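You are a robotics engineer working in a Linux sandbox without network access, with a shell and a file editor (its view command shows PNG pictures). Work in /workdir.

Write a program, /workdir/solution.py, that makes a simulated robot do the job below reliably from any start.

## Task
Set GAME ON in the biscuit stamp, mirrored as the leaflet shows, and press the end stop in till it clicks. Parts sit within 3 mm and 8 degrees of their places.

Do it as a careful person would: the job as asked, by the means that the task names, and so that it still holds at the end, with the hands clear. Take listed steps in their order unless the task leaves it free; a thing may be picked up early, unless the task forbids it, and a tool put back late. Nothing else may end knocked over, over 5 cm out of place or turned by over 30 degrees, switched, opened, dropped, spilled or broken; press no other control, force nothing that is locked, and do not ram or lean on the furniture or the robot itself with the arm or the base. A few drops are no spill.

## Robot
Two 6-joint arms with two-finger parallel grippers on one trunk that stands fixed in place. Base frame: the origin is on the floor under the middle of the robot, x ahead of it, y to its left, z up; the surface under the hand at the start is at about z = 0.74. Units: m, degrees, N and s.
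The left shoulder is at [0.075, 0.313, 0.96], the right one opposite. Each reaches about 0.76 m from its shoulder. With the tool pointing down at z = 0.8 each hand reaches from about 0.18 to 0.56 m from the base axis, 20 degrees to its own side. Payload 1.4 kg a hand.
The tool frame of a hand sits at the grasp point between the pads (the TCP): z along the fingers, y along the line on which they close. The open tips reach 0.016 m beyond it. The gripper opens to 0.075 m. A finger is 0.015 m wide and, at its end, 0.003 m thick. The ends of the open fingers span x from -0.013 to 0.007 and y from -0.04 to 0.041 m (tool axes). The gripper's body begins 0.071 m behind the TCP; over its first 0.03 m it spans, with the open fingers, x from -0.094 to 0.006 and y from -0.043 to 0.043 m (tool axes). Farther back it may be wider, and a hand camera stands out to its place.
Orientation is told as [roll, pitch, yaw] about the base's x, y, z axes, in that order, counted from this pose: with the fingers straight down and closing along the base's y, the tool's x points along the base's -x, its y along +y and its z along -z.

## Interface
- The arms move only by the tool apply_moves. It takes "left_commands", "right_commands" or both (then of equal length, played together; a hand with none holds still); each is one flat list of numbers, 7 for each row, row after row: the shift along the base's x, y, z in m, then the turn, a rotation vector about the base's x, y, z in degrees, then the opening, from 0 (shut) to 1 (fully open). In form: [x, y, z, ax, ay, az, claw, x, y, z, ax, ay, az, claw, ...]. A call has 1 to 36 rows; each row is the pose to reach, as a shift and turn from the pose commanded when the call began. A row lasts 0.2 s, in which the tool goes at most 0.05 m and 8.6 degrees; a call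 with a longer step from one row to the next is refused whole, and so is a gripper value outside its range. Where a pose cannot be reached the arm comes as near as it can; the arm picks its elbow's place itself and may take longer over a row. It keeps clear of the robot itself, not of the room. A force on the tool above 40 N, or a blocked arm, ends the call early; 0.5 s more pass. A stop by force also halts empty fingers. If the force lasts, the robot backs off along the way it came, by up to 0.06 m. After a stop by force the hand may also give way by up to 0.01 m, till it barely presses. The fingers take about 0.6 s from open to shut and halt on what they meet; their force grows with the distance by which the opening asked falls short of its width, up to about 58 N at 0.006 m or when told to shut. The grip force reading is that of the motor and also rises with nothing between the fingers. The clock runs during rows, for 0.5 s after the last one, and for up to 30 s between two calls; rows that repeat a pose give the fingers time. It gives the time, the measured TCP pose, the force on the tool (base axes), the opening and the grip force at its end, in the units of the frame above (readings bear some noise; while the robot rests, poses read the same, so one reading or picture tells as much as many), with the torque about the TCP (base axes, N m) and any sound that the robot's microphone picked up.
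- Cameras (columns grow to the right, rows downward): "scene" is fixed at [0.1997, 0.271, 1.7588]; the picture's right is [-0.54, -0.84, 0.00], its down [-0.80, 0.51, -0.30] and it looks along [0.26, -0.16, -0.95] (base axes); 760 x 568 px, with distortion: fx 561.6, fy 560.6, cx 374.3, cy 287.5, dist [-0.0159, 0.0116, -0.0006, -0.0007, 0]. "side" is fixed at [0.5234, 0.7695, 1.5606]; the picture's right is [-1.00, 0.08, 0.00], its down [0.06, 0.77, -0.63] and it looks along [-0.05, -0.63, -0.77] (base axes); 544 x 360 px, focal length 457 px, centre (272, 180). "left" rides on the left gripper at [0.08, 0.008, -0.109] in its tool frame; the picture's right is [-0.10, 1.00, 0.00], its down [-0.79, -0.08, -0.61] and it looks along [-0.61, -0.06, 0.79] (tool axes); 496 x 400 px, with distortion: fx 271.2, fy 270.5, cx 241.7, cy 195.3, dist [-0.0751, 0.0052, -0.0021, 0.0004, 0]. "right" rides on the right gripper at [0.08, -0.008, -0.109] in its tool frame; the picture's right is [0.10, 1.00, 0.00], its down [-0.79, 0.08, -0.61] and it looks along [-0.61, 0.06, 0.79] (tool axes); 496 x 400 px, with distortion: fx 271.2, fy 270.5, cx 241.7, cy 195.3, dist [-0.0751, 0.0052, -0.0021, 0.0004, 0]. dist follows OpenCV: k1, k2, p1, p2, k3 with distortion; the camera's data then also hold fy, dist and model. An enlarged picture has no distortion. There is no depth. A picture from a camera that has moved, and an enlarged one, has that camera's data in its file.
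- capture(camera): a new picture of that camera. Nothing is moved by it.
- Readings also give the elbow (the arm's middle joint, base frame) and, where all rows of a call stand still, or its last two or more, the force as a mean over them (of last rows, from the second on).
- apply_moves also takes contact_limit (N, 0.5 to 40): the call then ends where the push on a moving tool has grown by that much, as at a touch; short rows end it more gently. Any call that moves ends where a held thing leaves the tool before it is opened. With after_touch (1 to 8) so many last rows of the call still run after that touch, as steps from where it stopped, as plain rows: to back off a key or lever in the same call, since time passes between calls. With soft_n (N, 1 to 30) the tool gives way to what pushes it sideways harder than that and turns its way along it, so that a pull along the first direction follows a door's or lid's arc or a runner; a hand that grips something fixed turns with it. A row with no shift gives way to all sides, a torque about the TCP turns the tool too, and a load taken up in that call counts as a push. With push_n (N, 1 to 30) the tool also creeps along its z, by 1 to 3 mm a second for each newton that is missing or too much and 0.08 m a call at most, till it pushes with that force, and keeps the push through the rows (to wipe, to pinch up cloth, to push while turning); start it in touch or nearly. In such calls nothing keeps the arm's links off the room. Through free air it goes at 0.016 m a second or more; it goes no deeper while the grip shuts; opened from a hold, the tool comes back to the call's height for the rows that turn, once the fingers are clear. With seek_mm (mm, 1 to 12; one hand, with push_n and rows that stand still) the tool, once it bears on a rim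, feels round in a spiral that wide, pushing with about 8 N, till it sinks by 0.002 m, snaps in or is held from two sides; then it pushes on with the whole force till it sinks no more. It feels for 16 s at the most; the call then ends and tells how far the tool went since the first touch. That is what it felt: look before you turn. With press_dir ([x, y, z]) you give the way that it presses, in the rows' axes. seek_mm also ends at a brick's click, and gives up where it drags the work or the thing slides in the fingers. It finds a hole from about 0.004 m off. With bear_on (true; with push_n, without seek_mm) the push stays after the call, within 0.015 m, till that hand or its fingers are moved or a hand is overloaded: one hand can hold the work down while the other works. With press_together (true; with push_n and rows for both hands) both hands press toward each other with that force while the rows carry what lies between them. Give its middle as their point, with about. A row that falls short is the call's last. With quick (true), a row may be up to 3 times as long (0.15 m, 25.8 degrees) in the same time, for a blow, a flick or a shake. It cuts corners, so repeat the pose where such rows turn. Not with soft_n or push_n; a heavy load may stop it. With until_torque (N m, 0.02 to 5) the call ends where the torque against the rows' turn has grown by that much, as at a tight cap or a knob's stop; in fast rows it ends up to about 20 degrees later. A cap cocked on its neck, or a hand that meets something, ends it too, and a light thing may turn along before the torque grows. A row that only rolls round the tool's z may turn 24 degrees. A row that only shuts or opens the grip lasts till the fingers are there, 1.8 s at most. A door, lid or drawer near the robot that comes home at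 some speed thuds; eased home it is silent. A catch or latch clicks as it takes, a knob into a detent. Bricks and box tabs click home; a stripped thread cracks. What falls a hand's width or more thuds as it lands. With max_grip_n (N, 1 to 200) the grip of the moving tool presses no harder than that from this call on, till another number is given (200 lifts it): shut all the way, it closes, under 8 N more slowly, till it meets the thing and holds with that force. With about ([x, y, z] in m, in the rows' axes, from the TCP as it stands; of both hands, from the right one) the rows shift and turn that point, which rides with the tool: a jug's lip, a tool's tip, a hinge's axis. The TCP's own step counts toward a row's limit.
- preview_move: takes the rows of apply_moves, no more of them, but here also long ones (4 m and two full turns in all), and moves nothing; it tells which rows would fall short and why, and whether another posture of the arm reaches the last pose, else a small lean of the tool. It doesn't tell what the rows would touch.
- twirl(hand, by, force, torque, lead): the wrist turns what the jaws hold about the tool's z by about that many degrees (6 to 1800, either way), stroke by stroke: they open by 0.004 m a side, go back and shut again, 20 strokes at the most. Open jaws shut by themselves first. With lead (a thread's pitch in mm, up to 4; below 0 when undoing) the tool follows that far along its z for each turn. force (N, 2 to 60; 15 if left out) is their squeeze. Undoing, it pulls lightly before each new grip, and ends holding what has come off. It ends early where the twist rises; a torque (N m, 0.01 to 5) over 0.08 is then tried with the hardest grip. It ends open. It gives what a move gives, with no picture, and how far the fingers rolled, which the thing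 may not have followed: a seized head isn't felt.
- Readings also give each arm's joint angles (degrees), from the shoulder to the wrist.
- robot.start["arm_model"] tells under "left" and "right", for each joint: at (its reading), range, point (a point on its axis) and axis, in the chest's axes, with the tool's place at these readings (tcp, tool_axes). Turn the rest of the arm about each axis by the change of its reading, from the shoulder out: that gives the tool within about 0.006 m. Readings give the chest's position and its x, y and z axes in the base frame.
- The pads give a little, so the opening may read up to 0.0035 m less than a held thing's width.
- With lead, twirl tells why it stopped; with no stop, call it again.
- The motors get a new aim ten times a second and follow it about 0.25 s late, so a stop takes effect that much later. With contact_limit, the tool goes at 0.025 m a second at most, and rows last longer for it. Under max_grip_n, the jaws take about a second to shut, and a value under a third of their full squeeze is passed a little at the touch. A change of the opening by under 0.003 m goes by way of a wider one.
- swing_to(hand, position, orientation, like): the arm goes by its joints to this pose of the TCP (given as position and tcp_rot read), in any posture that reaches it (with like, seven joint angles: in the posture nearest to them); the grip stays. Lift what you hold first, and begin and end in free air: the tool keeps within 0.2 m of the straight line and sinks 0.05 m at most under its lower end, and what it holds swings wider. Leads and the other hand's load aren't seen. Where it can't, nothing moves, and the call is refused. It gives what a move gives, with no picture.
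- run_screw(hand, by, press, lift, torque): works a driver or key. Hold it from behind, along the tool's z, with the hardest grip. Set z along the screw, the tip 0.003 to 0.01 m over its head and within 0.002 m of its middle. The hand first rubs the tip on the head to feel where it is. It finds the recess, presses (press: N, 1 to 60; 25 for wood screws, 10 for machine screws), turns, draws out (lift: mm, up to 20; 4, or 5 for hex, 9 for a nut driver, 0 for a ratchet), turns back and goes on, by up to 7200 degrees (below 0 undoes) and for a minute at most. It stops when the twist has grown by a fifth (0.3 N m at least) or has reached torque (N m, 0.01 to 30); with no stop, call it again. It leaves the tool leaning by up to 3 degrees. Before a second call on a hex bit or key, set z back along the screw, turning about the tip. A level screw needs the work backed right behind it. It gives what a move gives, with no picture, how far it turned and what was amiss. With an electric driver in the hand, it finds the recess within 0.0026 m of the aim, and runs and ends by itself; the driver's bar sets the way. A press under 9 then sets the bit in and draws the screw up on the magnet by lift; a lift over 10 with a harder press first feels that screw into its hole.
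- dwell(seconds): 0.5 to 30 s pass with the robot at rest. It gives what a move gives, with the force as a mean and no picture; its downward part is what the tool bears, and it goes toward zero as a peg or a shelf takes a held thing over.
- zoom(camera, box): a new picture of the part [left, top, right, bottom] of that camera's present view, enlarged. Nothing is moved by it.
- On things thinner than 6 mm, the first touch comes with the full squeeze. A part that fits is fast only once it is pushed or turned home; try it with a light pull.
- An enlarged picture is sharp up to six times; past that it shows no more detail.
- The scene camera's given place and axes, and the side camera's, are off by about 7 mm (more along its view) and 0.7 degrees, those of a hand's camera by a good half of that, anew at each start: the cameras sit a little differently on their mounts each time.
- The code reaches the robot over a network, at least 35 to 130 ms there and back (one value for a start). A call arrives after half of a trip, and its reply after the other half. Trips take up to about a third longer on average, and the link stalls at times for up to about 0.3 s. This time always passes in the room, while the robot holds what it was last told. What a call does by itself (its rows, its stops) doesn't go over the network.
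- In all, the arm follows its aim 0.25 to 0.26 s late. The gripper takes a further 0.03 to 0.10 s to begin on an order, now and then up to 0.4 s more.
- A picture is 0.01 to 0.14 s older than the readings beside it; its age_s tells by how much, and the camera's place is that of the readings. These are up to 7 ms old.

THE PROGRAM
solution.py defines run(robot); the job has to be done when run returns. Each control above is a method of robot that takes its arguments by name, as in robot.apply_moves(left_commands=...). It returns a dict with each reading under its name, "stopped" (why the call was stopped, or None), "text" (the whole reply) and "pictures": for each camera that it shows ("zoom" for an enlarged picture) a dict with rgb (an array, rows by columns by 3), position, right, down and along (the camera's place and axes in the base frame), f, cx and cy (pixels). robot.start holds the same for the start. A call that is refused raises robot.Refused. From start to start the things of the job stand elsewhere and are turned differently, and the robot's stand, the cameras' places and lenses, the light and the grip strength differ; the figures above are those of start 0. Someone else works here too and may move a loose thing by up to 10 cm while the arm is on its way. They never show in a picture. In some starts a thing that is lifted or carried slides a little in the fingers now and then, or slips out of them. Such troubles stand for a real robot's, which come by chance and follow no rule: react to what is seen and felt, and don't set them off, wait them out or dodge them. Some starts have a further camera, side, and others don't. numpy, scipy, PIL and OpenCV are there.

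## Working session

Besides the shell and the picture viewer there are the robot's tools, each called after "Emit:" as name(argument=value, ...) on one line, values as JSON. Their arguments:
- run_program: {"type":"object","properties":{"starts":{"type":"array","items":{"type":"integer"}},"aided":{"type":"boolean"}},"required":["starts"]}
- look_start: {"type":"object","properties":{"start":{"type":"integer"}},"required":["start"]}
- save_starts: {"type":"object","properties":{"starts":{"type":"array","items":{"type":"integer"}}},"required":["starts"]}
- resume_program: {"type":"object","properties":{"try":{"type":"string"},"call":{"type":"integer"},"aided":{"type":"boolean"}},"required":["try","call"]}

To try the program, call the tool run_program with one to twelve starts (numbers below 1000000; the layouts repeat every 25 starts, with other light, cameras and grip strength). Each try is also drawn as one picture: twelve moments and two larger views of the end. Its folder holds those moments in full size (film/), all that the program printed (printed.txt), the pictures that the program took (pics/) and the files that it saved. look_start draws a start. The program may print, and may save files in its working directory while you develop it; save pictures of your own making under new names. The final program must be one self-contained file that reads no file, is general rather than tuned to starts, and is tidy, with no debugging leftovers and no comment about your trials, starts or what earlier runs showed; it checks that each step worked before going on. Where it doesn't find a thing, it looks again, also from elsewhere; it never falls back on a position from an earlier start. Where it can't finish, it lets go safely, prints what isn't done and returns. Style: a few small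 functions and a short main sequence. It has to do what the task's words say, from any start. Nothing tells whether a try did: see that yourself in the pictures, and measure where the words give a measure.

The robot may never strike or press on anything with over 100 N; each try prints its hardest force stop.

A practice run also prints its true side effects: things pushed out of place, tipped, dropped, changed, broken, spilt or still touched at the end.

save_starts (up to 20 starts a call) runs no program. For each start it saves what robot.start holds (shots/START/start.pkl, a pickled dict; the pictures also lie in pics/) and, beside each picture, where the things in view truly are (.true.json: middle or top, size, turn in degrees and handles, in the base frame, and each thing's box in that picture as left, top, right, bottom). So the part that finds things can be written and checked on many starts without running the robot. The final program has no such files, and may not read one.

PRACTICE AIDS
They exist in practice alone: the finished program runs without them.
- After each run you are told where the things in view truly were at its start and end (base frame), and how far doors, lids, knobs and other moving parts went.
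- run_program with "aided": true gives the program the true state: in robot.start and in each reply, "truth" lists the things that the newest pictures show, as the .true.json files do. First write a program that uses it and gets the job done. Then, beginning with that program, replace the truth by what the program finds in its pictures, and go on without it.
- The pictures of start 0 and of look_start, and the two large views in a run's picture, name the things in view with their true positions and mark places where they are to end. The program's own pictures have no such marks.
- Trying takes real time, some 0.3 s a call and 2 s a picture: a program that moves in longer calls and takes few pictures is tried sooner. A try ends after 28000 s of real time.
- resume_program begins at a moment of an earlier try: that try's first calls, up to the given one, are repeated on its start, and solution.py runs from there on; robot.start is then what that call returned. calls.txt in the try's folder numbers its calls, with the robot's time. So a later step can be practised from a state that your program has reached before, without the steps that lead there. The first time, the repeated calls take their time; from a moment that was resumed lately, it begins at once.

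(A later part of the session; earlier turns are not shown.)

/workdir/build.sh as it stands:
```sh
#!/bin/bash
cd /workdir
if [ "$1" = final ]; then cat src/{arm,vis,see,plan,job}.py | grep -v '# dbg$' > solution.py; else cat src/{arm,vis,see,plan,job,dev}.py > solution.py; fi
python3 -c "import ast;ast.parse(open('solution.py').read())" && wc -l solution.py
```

```bash
cd /workdir && cat src/job.py src/dev.py
```

```text
# ---------------------------------------------------------------- the job

class Job:
    def __init__(self, robot):
        self.robot, self.arms = robot, [Arm(robot, hand) for hand in ("left", "right")]
        self.eyes = {arm: Camera(robot, arm.hand, arm) for arm in self.arms}
        self.fixed = [Camera(robot, name) for name in ("scene", "side") if name in robot.start["pictures"]]
        self.stamp = self.tile = self.leaflet = self.view = self.holder = self.grasp = None
        self.done, self.tiles, self.blocks, self.shifts, self.mishaps = [], {}, [], [], []
        self.jammed, self.pushes, self.vain = False, 0, 0

    def prepare(self):
        """Calibrates both hand cameras, with the fingertips in front of the table, and finds the leaflet."""
        for arm in self.arms:
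            for x, y in ((0.32, 0.2), (0.36, 0.26), (0.34, 0.12), (0.3, 0.3), (0.4, 0.2), (0.28, 0.15)):
                arm.swing((x, y * arm.side, 0.87))
                if self.eyes[arm].calibrate():
                    break
            else:
                raise Setback(f"the {arm.hand} fingertips were not seen")
            arm.park()
        self.leaflet = find_leaflet(self.fixed[0].capture())
        note("leaflet", self.leaflet)  # dbg
        return True

    # ------------------------------------------------------------ the table as a whole

    def shift(self, arm, T):
        """How far an arm's own measure of a place lies from the fixed camera's."""
        known = [(round(norm(place - T[:3, 3]), 2) + (who is not arm), shift)
                 for who, place, shift, sure in reversed(self.shifts) if sure or norm(place - T[:3, 3]) < 0.004]
        return min(known, key=first, default=(0, np.zeros(3)))[1]

    def expected(self, arm, T):
        return pose(T[:3, :3], T[:3, 3] + self.shift(arm, T))

    def confirm(self, arm, T, seen):
        """Compares what a hand's camera sees with what the fixed camera showed."""
        shift = seen[:3, 3] - T[:3, 3]
        sure = norm(shift - self.shift(arm, T)) < 0.025
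        self.shifts.append((arm, T[:3, 3], shift, sure))
        if not sure:
            raise Setback("something may have been moved")

    def lookouts(self):
        """The fixed cameras, then the hands' cameras from several places over the table."""
        yield from self.fixed
        for arm in self.arms:
            for x, y, tilt in ((0.36, 0.35, 5), (0.36, 0.1, 5), (0.52, 0.12, 35), (0.54, 0.3, 35)):
                arm.line(pose(turn(-tilt * DEG * Y) @ DOWN, (x, y * arm.side, 0.89)), stride=0.03, opening=0)
                yield self.eyes[arm]
            arm.park()

    def sightings(self, name):
        """The poses of the stamp and of a part, from each lookout that shows the part.
        What only a hand sees from afar is set on the table, in the fixed camera's measure."""
        stamp = None
        for camera in self.lookouts():
            camera.capture()
            seen = find_stamp(camera, self.stamp, self.tiles) if stamp is None or not camera.arm else None
            stamp = stamp if seen is None else seen
            if stamp is not None:
                last = in_channel(stamp, name, self.tiles[name]) if name in self.tiles else self.tile
                tile = pose() if self.holder else find_tile(camera, name, stamp, self.leaflet, self.tiles, last)
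                if tile is not None and camera.arm and seen is None:
                    tile[:2, 3] -= self.shift(camera.arm, tile)[:2]
                    tile[2, 3] += TABLE - apply(tile, corners_of(SHAPES[name]))[:, 2].min()
                if tile is not None:
                    yield stamp, tile

    def survey(self, name):
        """Finds the stamp, the part in work and what lies around, with the arms drawn back.
        After some vain tries to pick the part up, it goes by another lookout."""
        for arm in self.arms:
            arm.park()
        found = list(itertools.islice(self.sightings(name), (1, 1, 1, 2, 2, 3, 3)[self.vain % 7]))
        if not found:
            raise Setback("it or the stamp was not found")
        for arm in self.arms:
            arm.park()
        stamp, tile = found[-1]
        self.stamp, self.tile, self.view = stamp, tile, self.fixed[0].wide
        put_in = self.tiles.pop(name, None) is not None
        if in_bay(name, stamp, tile) or put_in and at_lips(stamp, tile):
            self.tiles[name] = apply(inv(stamp), tile[:3, 3])[0]
        self.blocks = stamp_blocks(stamp, len(self.done)) + loose_blocks(self.view, stamp, self.leaflet, tile)
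        note("survey", name, stamp, tile, self.blocks)  # dbg

    def strain(self, arm, T, gap):
        """How awkward a tool pose is; one that is like the pose at a setback counts as worse."""
        steps = [difference(at, T) for who, at in self.mishaps if who is arm]
        alike = sum(norm(step[:3]) < 0.09 and norm(step[3:]) < 20 * DEG for step in steps)
        return strain(arm, T, gap, self.blocks, self.leaflet, self.shift(arm, T)) + alike

    def to_bay(self, arm, grasp):
        """The cost of putting a part into the bay from this hold, and its pose there."""
        if grasp.rough or grasp.misses > 1 or grasp.endwise and grasp.name == "stop":
            return np.inf, None
        return min(((self.strain(arm, T @ grasp.T, grasp.width + 0.008) + 0.3 * grasp.endwise, T)
                    for T in bay_poses(grasp.name, self.stamp)), key=first)

    def to_spot(self, arm, grasp, spot):
        return 0.3 * self.strain(arm, grasp.over(spot), grasp.opening)

    def to_grip(self, arm, grasp, T):
        return self.strain(arm, T @ grasp.T, grasp.opening) + (grasp.skew / (10 * DEG)) ** 2 + abs(grasp.lean()) / (5 * DEG)

    def ranked(self, holds, cost):
        options = [(cost(arm, grasp), arm, grasp) for arm in self.arms for grasp in holds]
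        return sorted((option for option in options if option[0] < np.inf), key=first)

    def plan(self, name):
        """The arm, the grasp and where to take the part: to the bay, or to a spot where it is gripped anew."""
        starts = [(0, self.holder, self.grasp)] if self.holder else []
        for skews in ((0,), (-45, -30, -15, 0, 15, 30)):
            if not starts or starts[0][0] > 9:
                holds = grasps(name, skews, self.tile[2, 2] < 0.9)
                starts = self.ranked(holds, lambda *way: self.to_grip(*way, self.tile))
        ends = self.ranked(grasps(name), lambda *way: self.to_bay(*way)[0])
        if not starts or not ends:
            raise Setback("it or the bay is out of reach")
        best = (np.inf,)
        for cost, arm, grasp in starts:
            more, T = self.to_bay(arm, grasp)
            best = min(best, (cost + more, arm, grasp, T), key=first)
        for spot in free_spots(self.view) if best[0] > starts[0][0] + ends[0][0] + 2 else ():
            onward = 2 + min(cost + self.to_grip(arm, grasp, spot) for cost, arm, grasp in ends[:8])
            for cost, arm, grasp in starts[:8] if onward + starts[0][0] < best[0] else ():
                best = min(best, (cost + self.to_spot(arm, grasp, spot) + onward, arm, grasp, spot), key=first)
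        if best[0] == np.inf:
            raise Setback("no way was found to take it to the bay")
        note("plan", name, best[0], best[1].hand, best[2].T, best[2].skew, best[3], over_channel(self.stamp, best[3]))  # dbg
        return best[1:]

    # ------------------------------------------------------------ looking from a hand

    def held(self, arm):
        return arm.T @ inv(self.grasp.T)

    def in_the_way(self, arm, name=None):
        """What hides things from a hand's camera."""
        return [(finger_shape(arm.gap), arm.T)] + ([(SHAPES[name], self.held(arm))] if name else [])

    def see_tile(self, arm, name, T, radius=0.0):
        """A loose tile's pose. A first look searches within radius; a later one may leave the pose as it is."""
        view = self.eyes[arm].zoom(apply(T, 0.01 * Z) + CUBE * (0.025 + radius, 0.025 + radius, 0.014))
        yaws, doubt = (np.arange(-12, 13, 4), FIRST_DOUBT) if radius else (np.zeros(1), NEXT_DOUBT)
        fingers = self.in_the_way(arm)
        score, found = search(view, SHAPES[name], T, radius or 0.01, yaws * DEG, 0.7 * MM, hidden=fingers)
        share, seen = max((fit(view, SHAPES[name], start, doubt, fingers, (5, 3, 2, 1.2, 0.8, 0.6)) for start in (found, T)), key=first)
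        note("see_tile", name, share, seen, inv(arm.T) @ seen, score)  # dbg
        if share + score < (0.8 if radius else 0.3):
            raise Setback("it is not where it was seen")
        return seen if radius or share > 0.35 else T

    def see_stamp(self, arm, name, stamp, radius=0.0, whole=False):
        """The stamp's pose and the view of it, or of its bay. A first look searches within radius;
        a later one may leave the pose as it is."""
        around = CUBE * ((0.09 if whole else 0.05) + radius, 0.03 + radius, 0.012) + (0 if whole else 0.055, 0, 0.025)
        view = self.eyes[arm].zoom(np.vstack([apply(stamp, around), apply(arm.T, CUBE * 0.018 + 0.025 * Z)]))
        yaws, doubt = (np.arange(-8, 9, 2), FIRST_DOUBT) if radius else (np.arange(-2, 3, 2), NEXT_DOUBT)
        hidden = self.in_the_way(arm, name if self.holder else None)
        share, seen = track_stamp(view, stamp, radius or 0.014, yaws * DEG, doubt, self.tiles, hidden)
        note("see_stamp", share, seen)  # dbg
        if share < 0.45 and self.clear_of(arm, stamp):
            raise Setback("the stamp is not where it was seen")
        return seen if share > 0.45 else stamp, view

    def clear_of(self, arm, stamp):
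        """Whether the held part, or else the fingertips, are well above the stamp's walls."""
        low = self.held(arm)[:3, 3] if self.holder else apply(arm.T, 0.016 * Z) - 0.012 * Z
        return apply(inv(stamp), low)[2] > WALL + 0.002

    def see_held(self, arm, name, view, behind=()):
        """Checks how the part sits in the fingers."""
        if arm.gap < self.grasp.width - 0.005:
            raise Setback("it has slipped out of the fingers")
        share, T = track_held(view, name, arm.T, self.held(arm), [*self.in_the_way(arm), *behind], bool(behind))
        note("see_held", name, share, inv(arm.T) @ T, difference(inv(arm.T) @ T, inv(self.grasp.T)) / ([MM] * 3 + [DEG] * 3))  # dbg
        self.grasp.T = inv(T) @ arm.T
        if share < 0.2:
            self.grasp.misses += 1
            raise Setback("it has moved in the fingers")

    # ------------------------------------------------------------ the steps

    def pick(self, arm, name, grasp):
        T = self.expected(arm, self.tile)
        arm.travel(raised(T @ grasp.T, HOVER), stride=0.03, opening=grasp.opening / arm.SPAN)
        T = self.see_tile(arm, name, T, 0.04)
        self.confirm(arm, self.tile, T)
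        arm.line(raised(T @ grasp.T, 0.022))
        for _ in range(3):
            T = self.see_tile(arm, name, T)
            miss = difference(T @ grasp.T, arm.T)
            if norm(miss[:2]) < 0.003 and norm(miss[3:]) < 3 * DEG:
                break
            arm.settle(raised(T @ grasp.T, 0.017), 1.5 * MM, 3 * MM, 1.5 * DEG, tries=3)
        arm.settle(raised(T @ grasp.T, 0.008), 2 * MM, 2 * MM, 2 * DEG, tries=2)
        arm.settle(T @ grasp.T, 2 * MM, 1.2 * MM, 2 * DEG, tries=5)
        at = inv(T) @ arm.T
        note("closing", inv(at), inv(grasp.T))  # dbg
        if norm(at[:3, 3] - grasp.T[:3, 3]) > 0.007:
            raise Setback("the fingers did not get round it")
        arm.grip(0, max_grip_n=15)
        note("gap", arm.gap / MM, grasp.width / MM)  # dbg
        if not -0.002 < arm.gap - grasp.width < (0.013 if grasp.rough else 0.0006):
            raise Setback("it was not gripped squarely")
        across = grasp.T[:3, 1]
        grasp.T[:3, 3] = at[:3, 3] - across * (across @ at[:3, 3])
        self.holder, self.grasp, self.vain = arm, grasp, 0
        arm.lift(HOVER)
        if not grasp.rough:
            self.see_held(arm, name, self.eyes[arm].zoom(apply(self.held(arm), CUBE * 0.025 + 0.01 * Z)))

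    def let_go(self, arm):
        arm.release()
        self.holder = None
        arm.rise()

    def set_down(self, arm, spot):
        T = pose(p=self.shift(arm, spot)) @ self.grasp.over(spot)
        arm.travel(raised(T, HOVER))
        arm.line(raised(T, 0.012))
        arm.line(raised(T, -0.001), stride=0.003)
        self.tile = None if self.grasp.rough else spot
        self.let_go(arm)

    def insert(self, arm, name, target):
        """Lowers the held part into the bay, steering it by the hand's camera. Once between the walls it is not lifted."""
        bay, stamp = inv(self.stamp) @ target, self.expected(arm, target) @ inv(target) @ self.stamp
        goal = lambda height: stamp @ pose(bay[:3, :3], (*bay[:2, 3], FLOOR + height)) @ self.grasp.T
        self.grasp.misses += 1
        arm.travel(goal(0.05))
        stamp, _ = self.see_stamp(arm, name, stamp, 0.035)
        self.confirm(arm, target, stamp @ bay)
        arm.line(goal(0.022))
        steer = lambda height, *bounds: arm.settle(goal(height), *bounds, about=inv(self.grasp.T))
        for ease in np.linspace(1, 1.6, 12):
            stamp, view = self.see_stamp(arm, name, stamp)
            if self.clear_of(arm, stamp):
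                self.see_held(arm, name, view, [(SHAPES["stamp"], stamp), *loaded(stamp, self.tiles)])
                if self.strain(arm, target @ self.grasp.T, arm.gap + 0.008) == np.inf:
                    raise Setback("it cannot reach the bay as it is held")
            miss = difference(inv(stamp) @ self.held(arm), bay)
            height = miss[2] + bay[2, 3] - FLOOR
            note("miss", miss / ([MM] * 3 + [DEG] * 3), height / MM)  # dbg
            if height < 0.0042 or self.clicked():
                break
            if height > 0.014:
                steer(0.0115, 0.9 * MM, 1.5 * MM, 1.5 * DEG, 4)
            elif max(abs(miss[0]) / 0.0018, abs(miss[1]) / 0.0011, norm(miss[3:]) / (3 * DEG)) < ease:
                for lower in (0.007,) if height > 0.0095 else (0.004, 0.0015):
                    steer(lower, 1 * MM, 1.2 * MM, 2 * DEG, 2)
            else:
                steer(0.011 if height > 0.007 else height, 0.7 * MM, 1.5 * MM, 1.5 * DEG, 3)
        if apply(inv(stamp), self.held(arm)[:3, 3])[2] > WALL - 0.0012 and not self.clicked():
            raise Setback("it did not go into the bay")
        self.tiles[name] = bay[0, 3]
        self.let_go(arm)

    def come_over(self, arm, name, T):
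        """Brings the shut fingers high over a pose at the stamp, and gives the stamp as seen from there."""
        x = self.tiles[name]
        place = in_stamp(self.stamp, x)
        shift = pose(p=self.shift(arm, place))
        arm.line(raised(shift @ T, 0.045), stride=0.03, opening=0)
        stamp, _ = self.see_stamp(arm, name, shift @ self.stamp, 0.035, whole=True)
        self.confirm(arm, place, in_stamp(stamp, x))
        return stamp

    def slider(self, begin, end):
        """The arm and the tool's orientation for a push along the channel."""
        options = []
        for arm in self.arms:
            for R in leanings(arm, in_stamp(self.stamp, (begin + end) / 2)[:3, 3]):
                slope = pusher(R, self.stamp)[1]
                cost = sum(self.strain(arm, push_pose(R, self.stamp, x), 0) for x in (begin, end - 0.002))
                options.append((cost + 2 * (slope / (25 * DEG)) ** 2, arm, R))
        cost, arm, R = min(options, key=first)
        note("slide", cost, arm.hand, R, begin, pusher(R, self.stamp)[1] / DEG)  # dbg
        if cost == np.inf:
            raise Setback("no way was found to slide it")
        return arm, R

    def slide(self, name):
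        """Pushes a tile along the channel to its place with the shut fingertips, and stops if the stamp goes along.
        A run-up in short steps takes up the play in the joints."""
        begin, end = self.tiles[name], slot(name)
        arm, R = self.slider(begin + 0.022, end)
        goal = lambda x, height=0.0: raised(push_pose(R, stamp, x), height + 0.0025 * ramp(x, 0.05, 0.06))
        look = lambda: self.see_stamp(arm, name, stamp, whole=True)[0]
        stamp = self.come_over(arm, name, push_pose(R, self.stamp, begin + 0.022))
        arm.line(goal(begin + 0.022, 0.016))
        stamp = look()
        for height in (0.007, 0):
            arm.settle(goal(begin + 0.022, height), 3 * MM, 2 * MM, 2 * DEG, tries=2)
        for x in begin + np.array([0.018, 0.014, 0.01]):
            arm.line(goal(x), lead=1)
        stamp = before = look()
        note("run-up", difference(arm.T, goal(x)) / ([MM] * 3 + [DEG] * 3))  # dbg
        arm.settle(goal(x), 4 * MM, 2.5 * MM, 3 * DEG, tries=2)
        for x in [x for x in begin - np.array([-5, 1, 8, 16, 45, 80, 115]) * MM if x > end + 0.01] + [end + 0.006]:
            arm.line(goal(x), stride=0.005, lead=1)
            self.tiles[name] = min(x, begin)
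            stamp = look() if x < begin - 0.005 else stamp
            note("pushed", x / MM, difference(arm.T, goal(x)) / ([MM] * 3 + [DEG] * 3), arm.force, apply(inv(before), stamp[:3, 3]) / MM)  # dbg
            if apply(inv(before), stamp[:3, 3])[0] < -0.009:
                self.jammed = True
                arm.lift(HOVER, 0.01, lead=1)
                raise Setback("it jams in the channel")
        arm.line(goal(end - 0.0005), stride=0.004, lead=1)
        for _ in range(3):
            if difference(goal(end), arm.T)[:3] @ stamp[:3, 0] > -0.3 * MM:
                break
            arm.settle(goal(end - 0.001), 0.6 * MM, 2 * MM, 3 * DEG, tries=1)
        note("pushed home", difference(arm.T, goal(end))[:3] @ stamp[:3, :3] / MM, arm.force)  # dbg
        self.tiles[name] = end
        self.pushes += 1
        arm.line(goal(end + 0.006, 0.004), arm.nearest(goal(end + 0.006, HOVER)), stride=0.01, lead=1)

    def press(self, name, forces):
        """Presses a part down with the shut fingertips, harder each time, till a click is heard."""
        x = self.tiles[name]
        cost, arm, R = min(((self.strain(arm, press_pose(R, self.stamp, x), 0) + abs(R[2, 1]), arm, R)
                            for arm in self.arms for R in leanings(arm, self.tile[:3, 3])), key=first)
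        note("press", cost, arm.hand, R)  # dbg
        if cost == np.inf:
            raise Setback("no way was found to press it")
        stamp = self.come_over(arm, name, press_pose(R, self.stamp, x))
        arm.line(raised(press_pose(R, stamp, x), 0.015))
        for height in (0.007, 0.004):
            stamp, _ = self.see_stamp(arm, name, stamp, whole=x < 0.05)
            arm.settle(raised(press_pose(R, stamp, x), height), 1.5 * MM, 1.5 * MM, 2 * DEG, tries=3)
        above = arm.T
        for force in forces:
            if not self.clicked() and norm(difference(arm.T, above)[:2]) < 0.006:
                arm.bear(force)
                note("bear", force, difference(arm.T, above) / ([MM] * 3 + [DEG] * 3), arm.force, self.clicked())  # dbg
        arm.lift(0.02, 0.005)
        if name == "stop" and not self.clicked():
            raise Setback("no click was heard")

    def clicked(self):
        return any(arm.heard & {"snap", "click"} for arm in self.arms)

    def is_home(self, name):
        """Whether a tile stands at its place. The next tile takes it along, so the last is judged most strictly.
        Once it has been pushed home twice it gets more leeway, as a shadow can mislead the camera."""
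        leeway = (0.0015, 0.0025) if name == "G" else (0.0025, 0.008)
        return self.tiles[name] < slot(name) + leeway[self.pushes > 1]

    def recover(self):
        """Opens a hand that has missed, lost or clicked in its part, and lifts both. A halt upsets the aims of both."""
        if self.holder and (self.holder.gap < 0.012 or self.clicked()):
            self.holder = self.tile = None
        halted = any(arm.halted for arm in self.arms)
        for arm in self.arms:
            arm.halted = halted
            if arm is not self.holder and arm.opening == 0 and arm.gap > 0.005:
                arm.release()
            arm.rise()

    def advance(self, name):
        """Looks how a part stands and takes the next step with it. Tells whether it is home."""
        self.recover()
        self.survey(name)
        note("off", name, difference(inv(self.stamp) @ self.tile, in_stamp(pose(), slot(name))) / ([MM] * 3 + [DEG] * 3))  # dbg
        if name == "stop" and self.clicked() and over_channel(self.stamp, self.tile):
            return True
        if name not in self.tiles:
            self.vain += not self.holder
            arm, grasp, target = self.plan(name)
            for each in self.arms:
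                each.heard.clear()
            if not self.holder:
                self.pick(arm, name, grasp)
            if over_channel(self.stamp, target):
                self.insert(arm, name, target)
            else:
                self.set_down(arm, target)
        elif name == "stop":
            self.press(name, (5, 9, 14))
        elif self.is_home(name):
            return True
        elif self.jammed:
            self.jammed = False
            self.press(name, (4,))
        else:
            self.slide(name)
        return False

    def attempt(self, what, step, *arguments):
        """Takes a step and gives its result; after a setback it tells so and gives None."""
        try:
            return step(*arguments)
        except (Setback, self.robot.Refused) as setback:
            print(f"{what}: {setback}")
            note("SETBACK", what, str(setback))  # dbg
            self.mishaps += [(arm, arm.T) for arm in self.arms if arm.T[2, 3] < 0.87]

    def set_part(self, name):
        """Works on a part till it is home, and tells whether it is."""
        self.tile, self.pushes, self.vain = None, 0, 0
        if any(self.attempt(name, self.advance, name) for _ in range(16)):
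            self.tiles[name] = slot(name)
            self.done.append(name)
        return name in self.done

    def put_down(self):
        self.recover()
        if self.holder:
            self.set_down(self.holder, min(free_spots(self.view), key=lambda spot: self.to_spot(self.holder, self.grasp, spot)))

    def finish(self):
        """Puts down what is still held and draws both hands back."""
        for _ in range(3):
            self.attempt("letting go", self.put_down)
        for arm in self.arms:
            self.attempt("drawing back", arm.park)


def run(robot):
    job = Job(robot)
    if job.attempt("start", job.prepare):
        for name in ORDER:
            if not job.set_part(name):
                break
    job.finish()
    missing = ORDER[len(job.done):]
    print("Not done: " + ", ".join(missing) if missing else "GAME ON is set and the end stop has clicked in.")


import pickle, time
LOG = []
_run = run


def note(*a):
    LOG.append(("note", a))


class _Proxy:
    def __init__(s, r):
        s.r, s.start, s.Refused, s.n = r, r.start, r.Refused, 0
        LOG.append(("start", 0, {}, s.strip(r.start)))

    def strip(s, rep):
        out = dict(rep)
        out["pictures"] = {c: {k: v for k, v in p.items() if k != "rgb"} for c, p in (rep.get("pictures") or {}).items()}
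        return out

    def __getattr__(s, n):
        def f(**k):
            s.n += 1
            rep = getattr(s.r, n)(**k)
            LOG.append((n, s.n, k, s.strip(rep)))
            return rep
        return f


def run(robot):
    try:
        _run(_Proxy(robot))
    finally:
        pickle.dump(LOG, open("log.pkl", "wb"))
```

```bash
cd /workdir && sed -n 48,72p src/vis.py; python3 lg.py 024_start1112 tile fallen survey plan SETBACK | cut -c1-220 | head -70
```

```text
    parts = [prism(foot, (0, 2.6), 2, name), box((-10, 10), (-11, 11), (2.6, 18), name, 0.5)]
    for row, dots in enumerate(GLYPHS.get(name, "").split()):
        for run in re.finditer("1+", dots):
            parts.append(box((2.5 - np.array(run.span())) * 3, (np.array([3.5, 2.5]) - row) * 2.71, (18, 21), "letter"))
    return parts


def stamp_shape():
    """The stamp, with its bay toward x."""
    parts = [box((-100, 100), (-26, 26), (0, 14), "wood", 1.5), box((-89, 89), (-20.65, 20.65), (14, 17), "white"),
             prism([(84, 17), (89, 17), (89, 24.4), (85.8, 24.4), (84, 22.6)], (-20.65, 20.65), 1, "white")]
    for s in (-1, 1):
        bay_wall = np.array([(15.7, 17), (20.65, 17), (20.65, 24.4), (17.5, 24.4), (15.7, 22.6)]) * (s, 1)
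        lip = np.array([(-84, 15.7), (57.8, 15.7), (57.8, 13.05), (53.8, 11.55), (-84, 11.55)]) * (1, s)
        parts += [box((-84, 57.8), (s * 15.7, s * 20.65), (17, 24.4), "white"),
                  prism(bay_wall, (57.8, 84), 0, "white"), prism(lip, (21.5, 24.4), 2, "white")]
    return parts + [box((-89, -84), (-20.65, 20.65), (17, 32), "white")]


TIP = np.array([(6, 0, 16), (6, 2.3, 16), (6, 2.9, 15.4), (-4.7, 0, 16), (-4.7, 2.3, 16),
                (6, 0, -4), (6, 6.3, -4), (-25.3, 0, -4), (-25.3, 2, -4)])
SHANK = np.vstack([TIP[5:], [(6, 0, -50), (6, 24, -50), (-66, 0, -50), (-66, 6, -50)]])


def finger_shape(gap, pieces=(TIP, SHANK)):
31 tile right stop 0.77 <806.6 -227.1 711.7|0.4 0.0 52.9>
31 fallen right stop 0.94 <761.2 -217.2 753.8|74.7 81.7 -148.0>
33 survey stop <350.1 7.9 740.0|0.1 -0.5 -77.0> <761.2 -217.2 753.8|74.7 81.7 -148.0> [18]
33 SETBACK stop it or the bay is out of reach
56 tile right stop 1.13 <736.0 -208.7 740.3|-0.4 0.9 92.3>
56 fallen right stop 0.81 <763.2 -217.7 749.4|76.3 81.7 -145.7>
58 survey stop <350.1 7.9 740.0|0.1 -0.4 -77.0> <736.0 -208.7 740.3|-0.4 0.9 92.3> [18]
58 SETBACK stop it or the bay is out of reach
66 tile left stop 0.40 <723.9 -220.7 740.3|-0.4 0.9 84.3>
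66 fallen left stop 0.25 <726.5 -209.3 752.0|0.0 90.0 0.0>
69 tile left stop 0.40 <747.4 -197.3 740.3|-0.4 0.9 96.3>
69 fallen left stop 0.25 <726.5 -209.0 752.0|0.0 90.0 0.0>
72 tile left stop 0.40 <742.5 -199.1 740.3|-0.4 0.9 84.3>
72 fallen left stop 0.25 <736.5 -209.2 758.0|180.0 0.0 180.0>
75 tile left stop 0.40 <743.8 -211.7 740.3|-0.4 0.9 92.3>
75 fallen left stop 0.25 <726.4 -209.5 752.0|0.0 90.0 0.0>
81 tile right stop 0.40 <723.9 -220.7 740.3|-0.4 0.9 84.3>
81 fallen right stop 0.25 <736.5 -208.5 758.0|180.0 0.0 180.0>
84 tile right stop 1.02 <723.5 -205.5 740.4|-0.9 1.0 81.2>
84 fallen right stop 0.52 <743.7 -209.6 756.0|119.4 0.4 -99.9>
85 survey stop <350.1 7.9 740.0|0.1 -0.4 -77.0> <723.5 -205.5 740.4|-0.9 1.0 81.2> [18]
85 SETBACK stop it or the bay is out of reach
93 tile left stop 0.40 <711.5 -217.5 740.4|-0.9 1.0 73.2>
93 fallen left stop 0.25 <714.3 -206.5 752.0|0.0 90.0 0.0>
96 tile left stop 0.40 <733.7 -206.1 740.4|-0.9 1.0 73.2>
96 fallen left stop 0.25 <724.3 -206.0 758.0|180.0 0.0 180.0>
99 tile left stop 0.40 <735.5 -197.7 740.4|-0.9 1.0 77.2>
99 fallen left stop 0.18 <724.2 -197.5 756.0|119.0 -0.0 0.0>
102 tile left stop 0.40 <720.5 -206.1 740.4|-0.9 1.0 81.2>
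102 fallen left stop 0.25 <714.2 -206.7 752.0|0.0 90.0 0.0>
108 tile right stop 0.40 <711.5 -217.5 740.4|-0.9 1.0 73.2>
108 fallen right stop 0.25 <724.2 -205.3 758.0|180.0 0.0 180.0>
111 tile right stop 0.78 <737.3 -206.6 742.0|-0.8 -0.1 79.1>
111 fallen right stop 0.64 <745.1 -206.6 752.6|110.8 84.6 -158.9>
114 tile right stop 0.82 <691.9 -200.5 758.4|-0.9 0.9 78.1>
115 tile right stop 1.12 <731.4 -207.4 740.2|-0.0 0.9 92.4>
115 fallen right stop 0.46 <746.6 -205.4 752.8|-59.2 84.8 -124.6>
115 fallen right stop 0.96 <749.0 -209.8 759.0|113.7 -3.7 -93.5>
118 tile right stop 1.26 <728.2 -219.8 753.8|0.1 0.6 -82.8>
119 tile right stop 1.46 <732.0 -218.8 740.4|-1.5 0.0 96.7>
119 fallen right stop 1.06 <738.2 -216.0 764.0|-176.2 0.9 96.1>
121 survey stop <350.1 7.9 740.0|0.1 -0.4 -77.0> <732.0 -218.8 740.4|-1.5 0.0 96.7> [17]
121 plan stop 21.97 right <-2.0 7.3 23.5|180.0 52.5 105.0> 0.26 <370.0 -130.0 740.0|0.0 -0.0 40.0> False
158 tile scene stop 1.82 <374.2 -143.3 741.1|-0.1 0.3 38.0>
158 survey stop <338.8 4.3 740.0|-0.6 -0.2 -77.6> <374.2 -143.3 741.1|-0.1 0.3 38.0> [17]
158 plan stop 0.02 right <2.3 0.0 26.5|180.0 -0.0 180.0> 0.00 <354.2 -65.2 760.7|0.6 0.2 102.4> True
190 tile scene stop 2.30 <354.3 -64.7 759.2|-0.7 0.4 -78.5>
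190 survey stop <338.8 4.4 740.0|-0.7 -0.1 -77.6> <354.3 -64.7 759.2|-0.7 0.4 -78.5> [17]
   199 r t=628 rows=12 cmd=[-6.8 -9.0 -13.3] p=[358.8 -59.5 792.3] F=[1.4 0.7 5.1] gap=0.1  snap
206 tile scene stop 2.25 <353.7 -64.8 759.2|-0.6 0.3 -78.7>
206 survey stop <338.8 4.4 740.0|-0.7 -0.1 -77.6> <353.7 -64.8 759.2|-0.6 0.3 -78.7> [17]
```

```bash
cd /workdir && ./build.sh
```

```text
1430 solution.py
```

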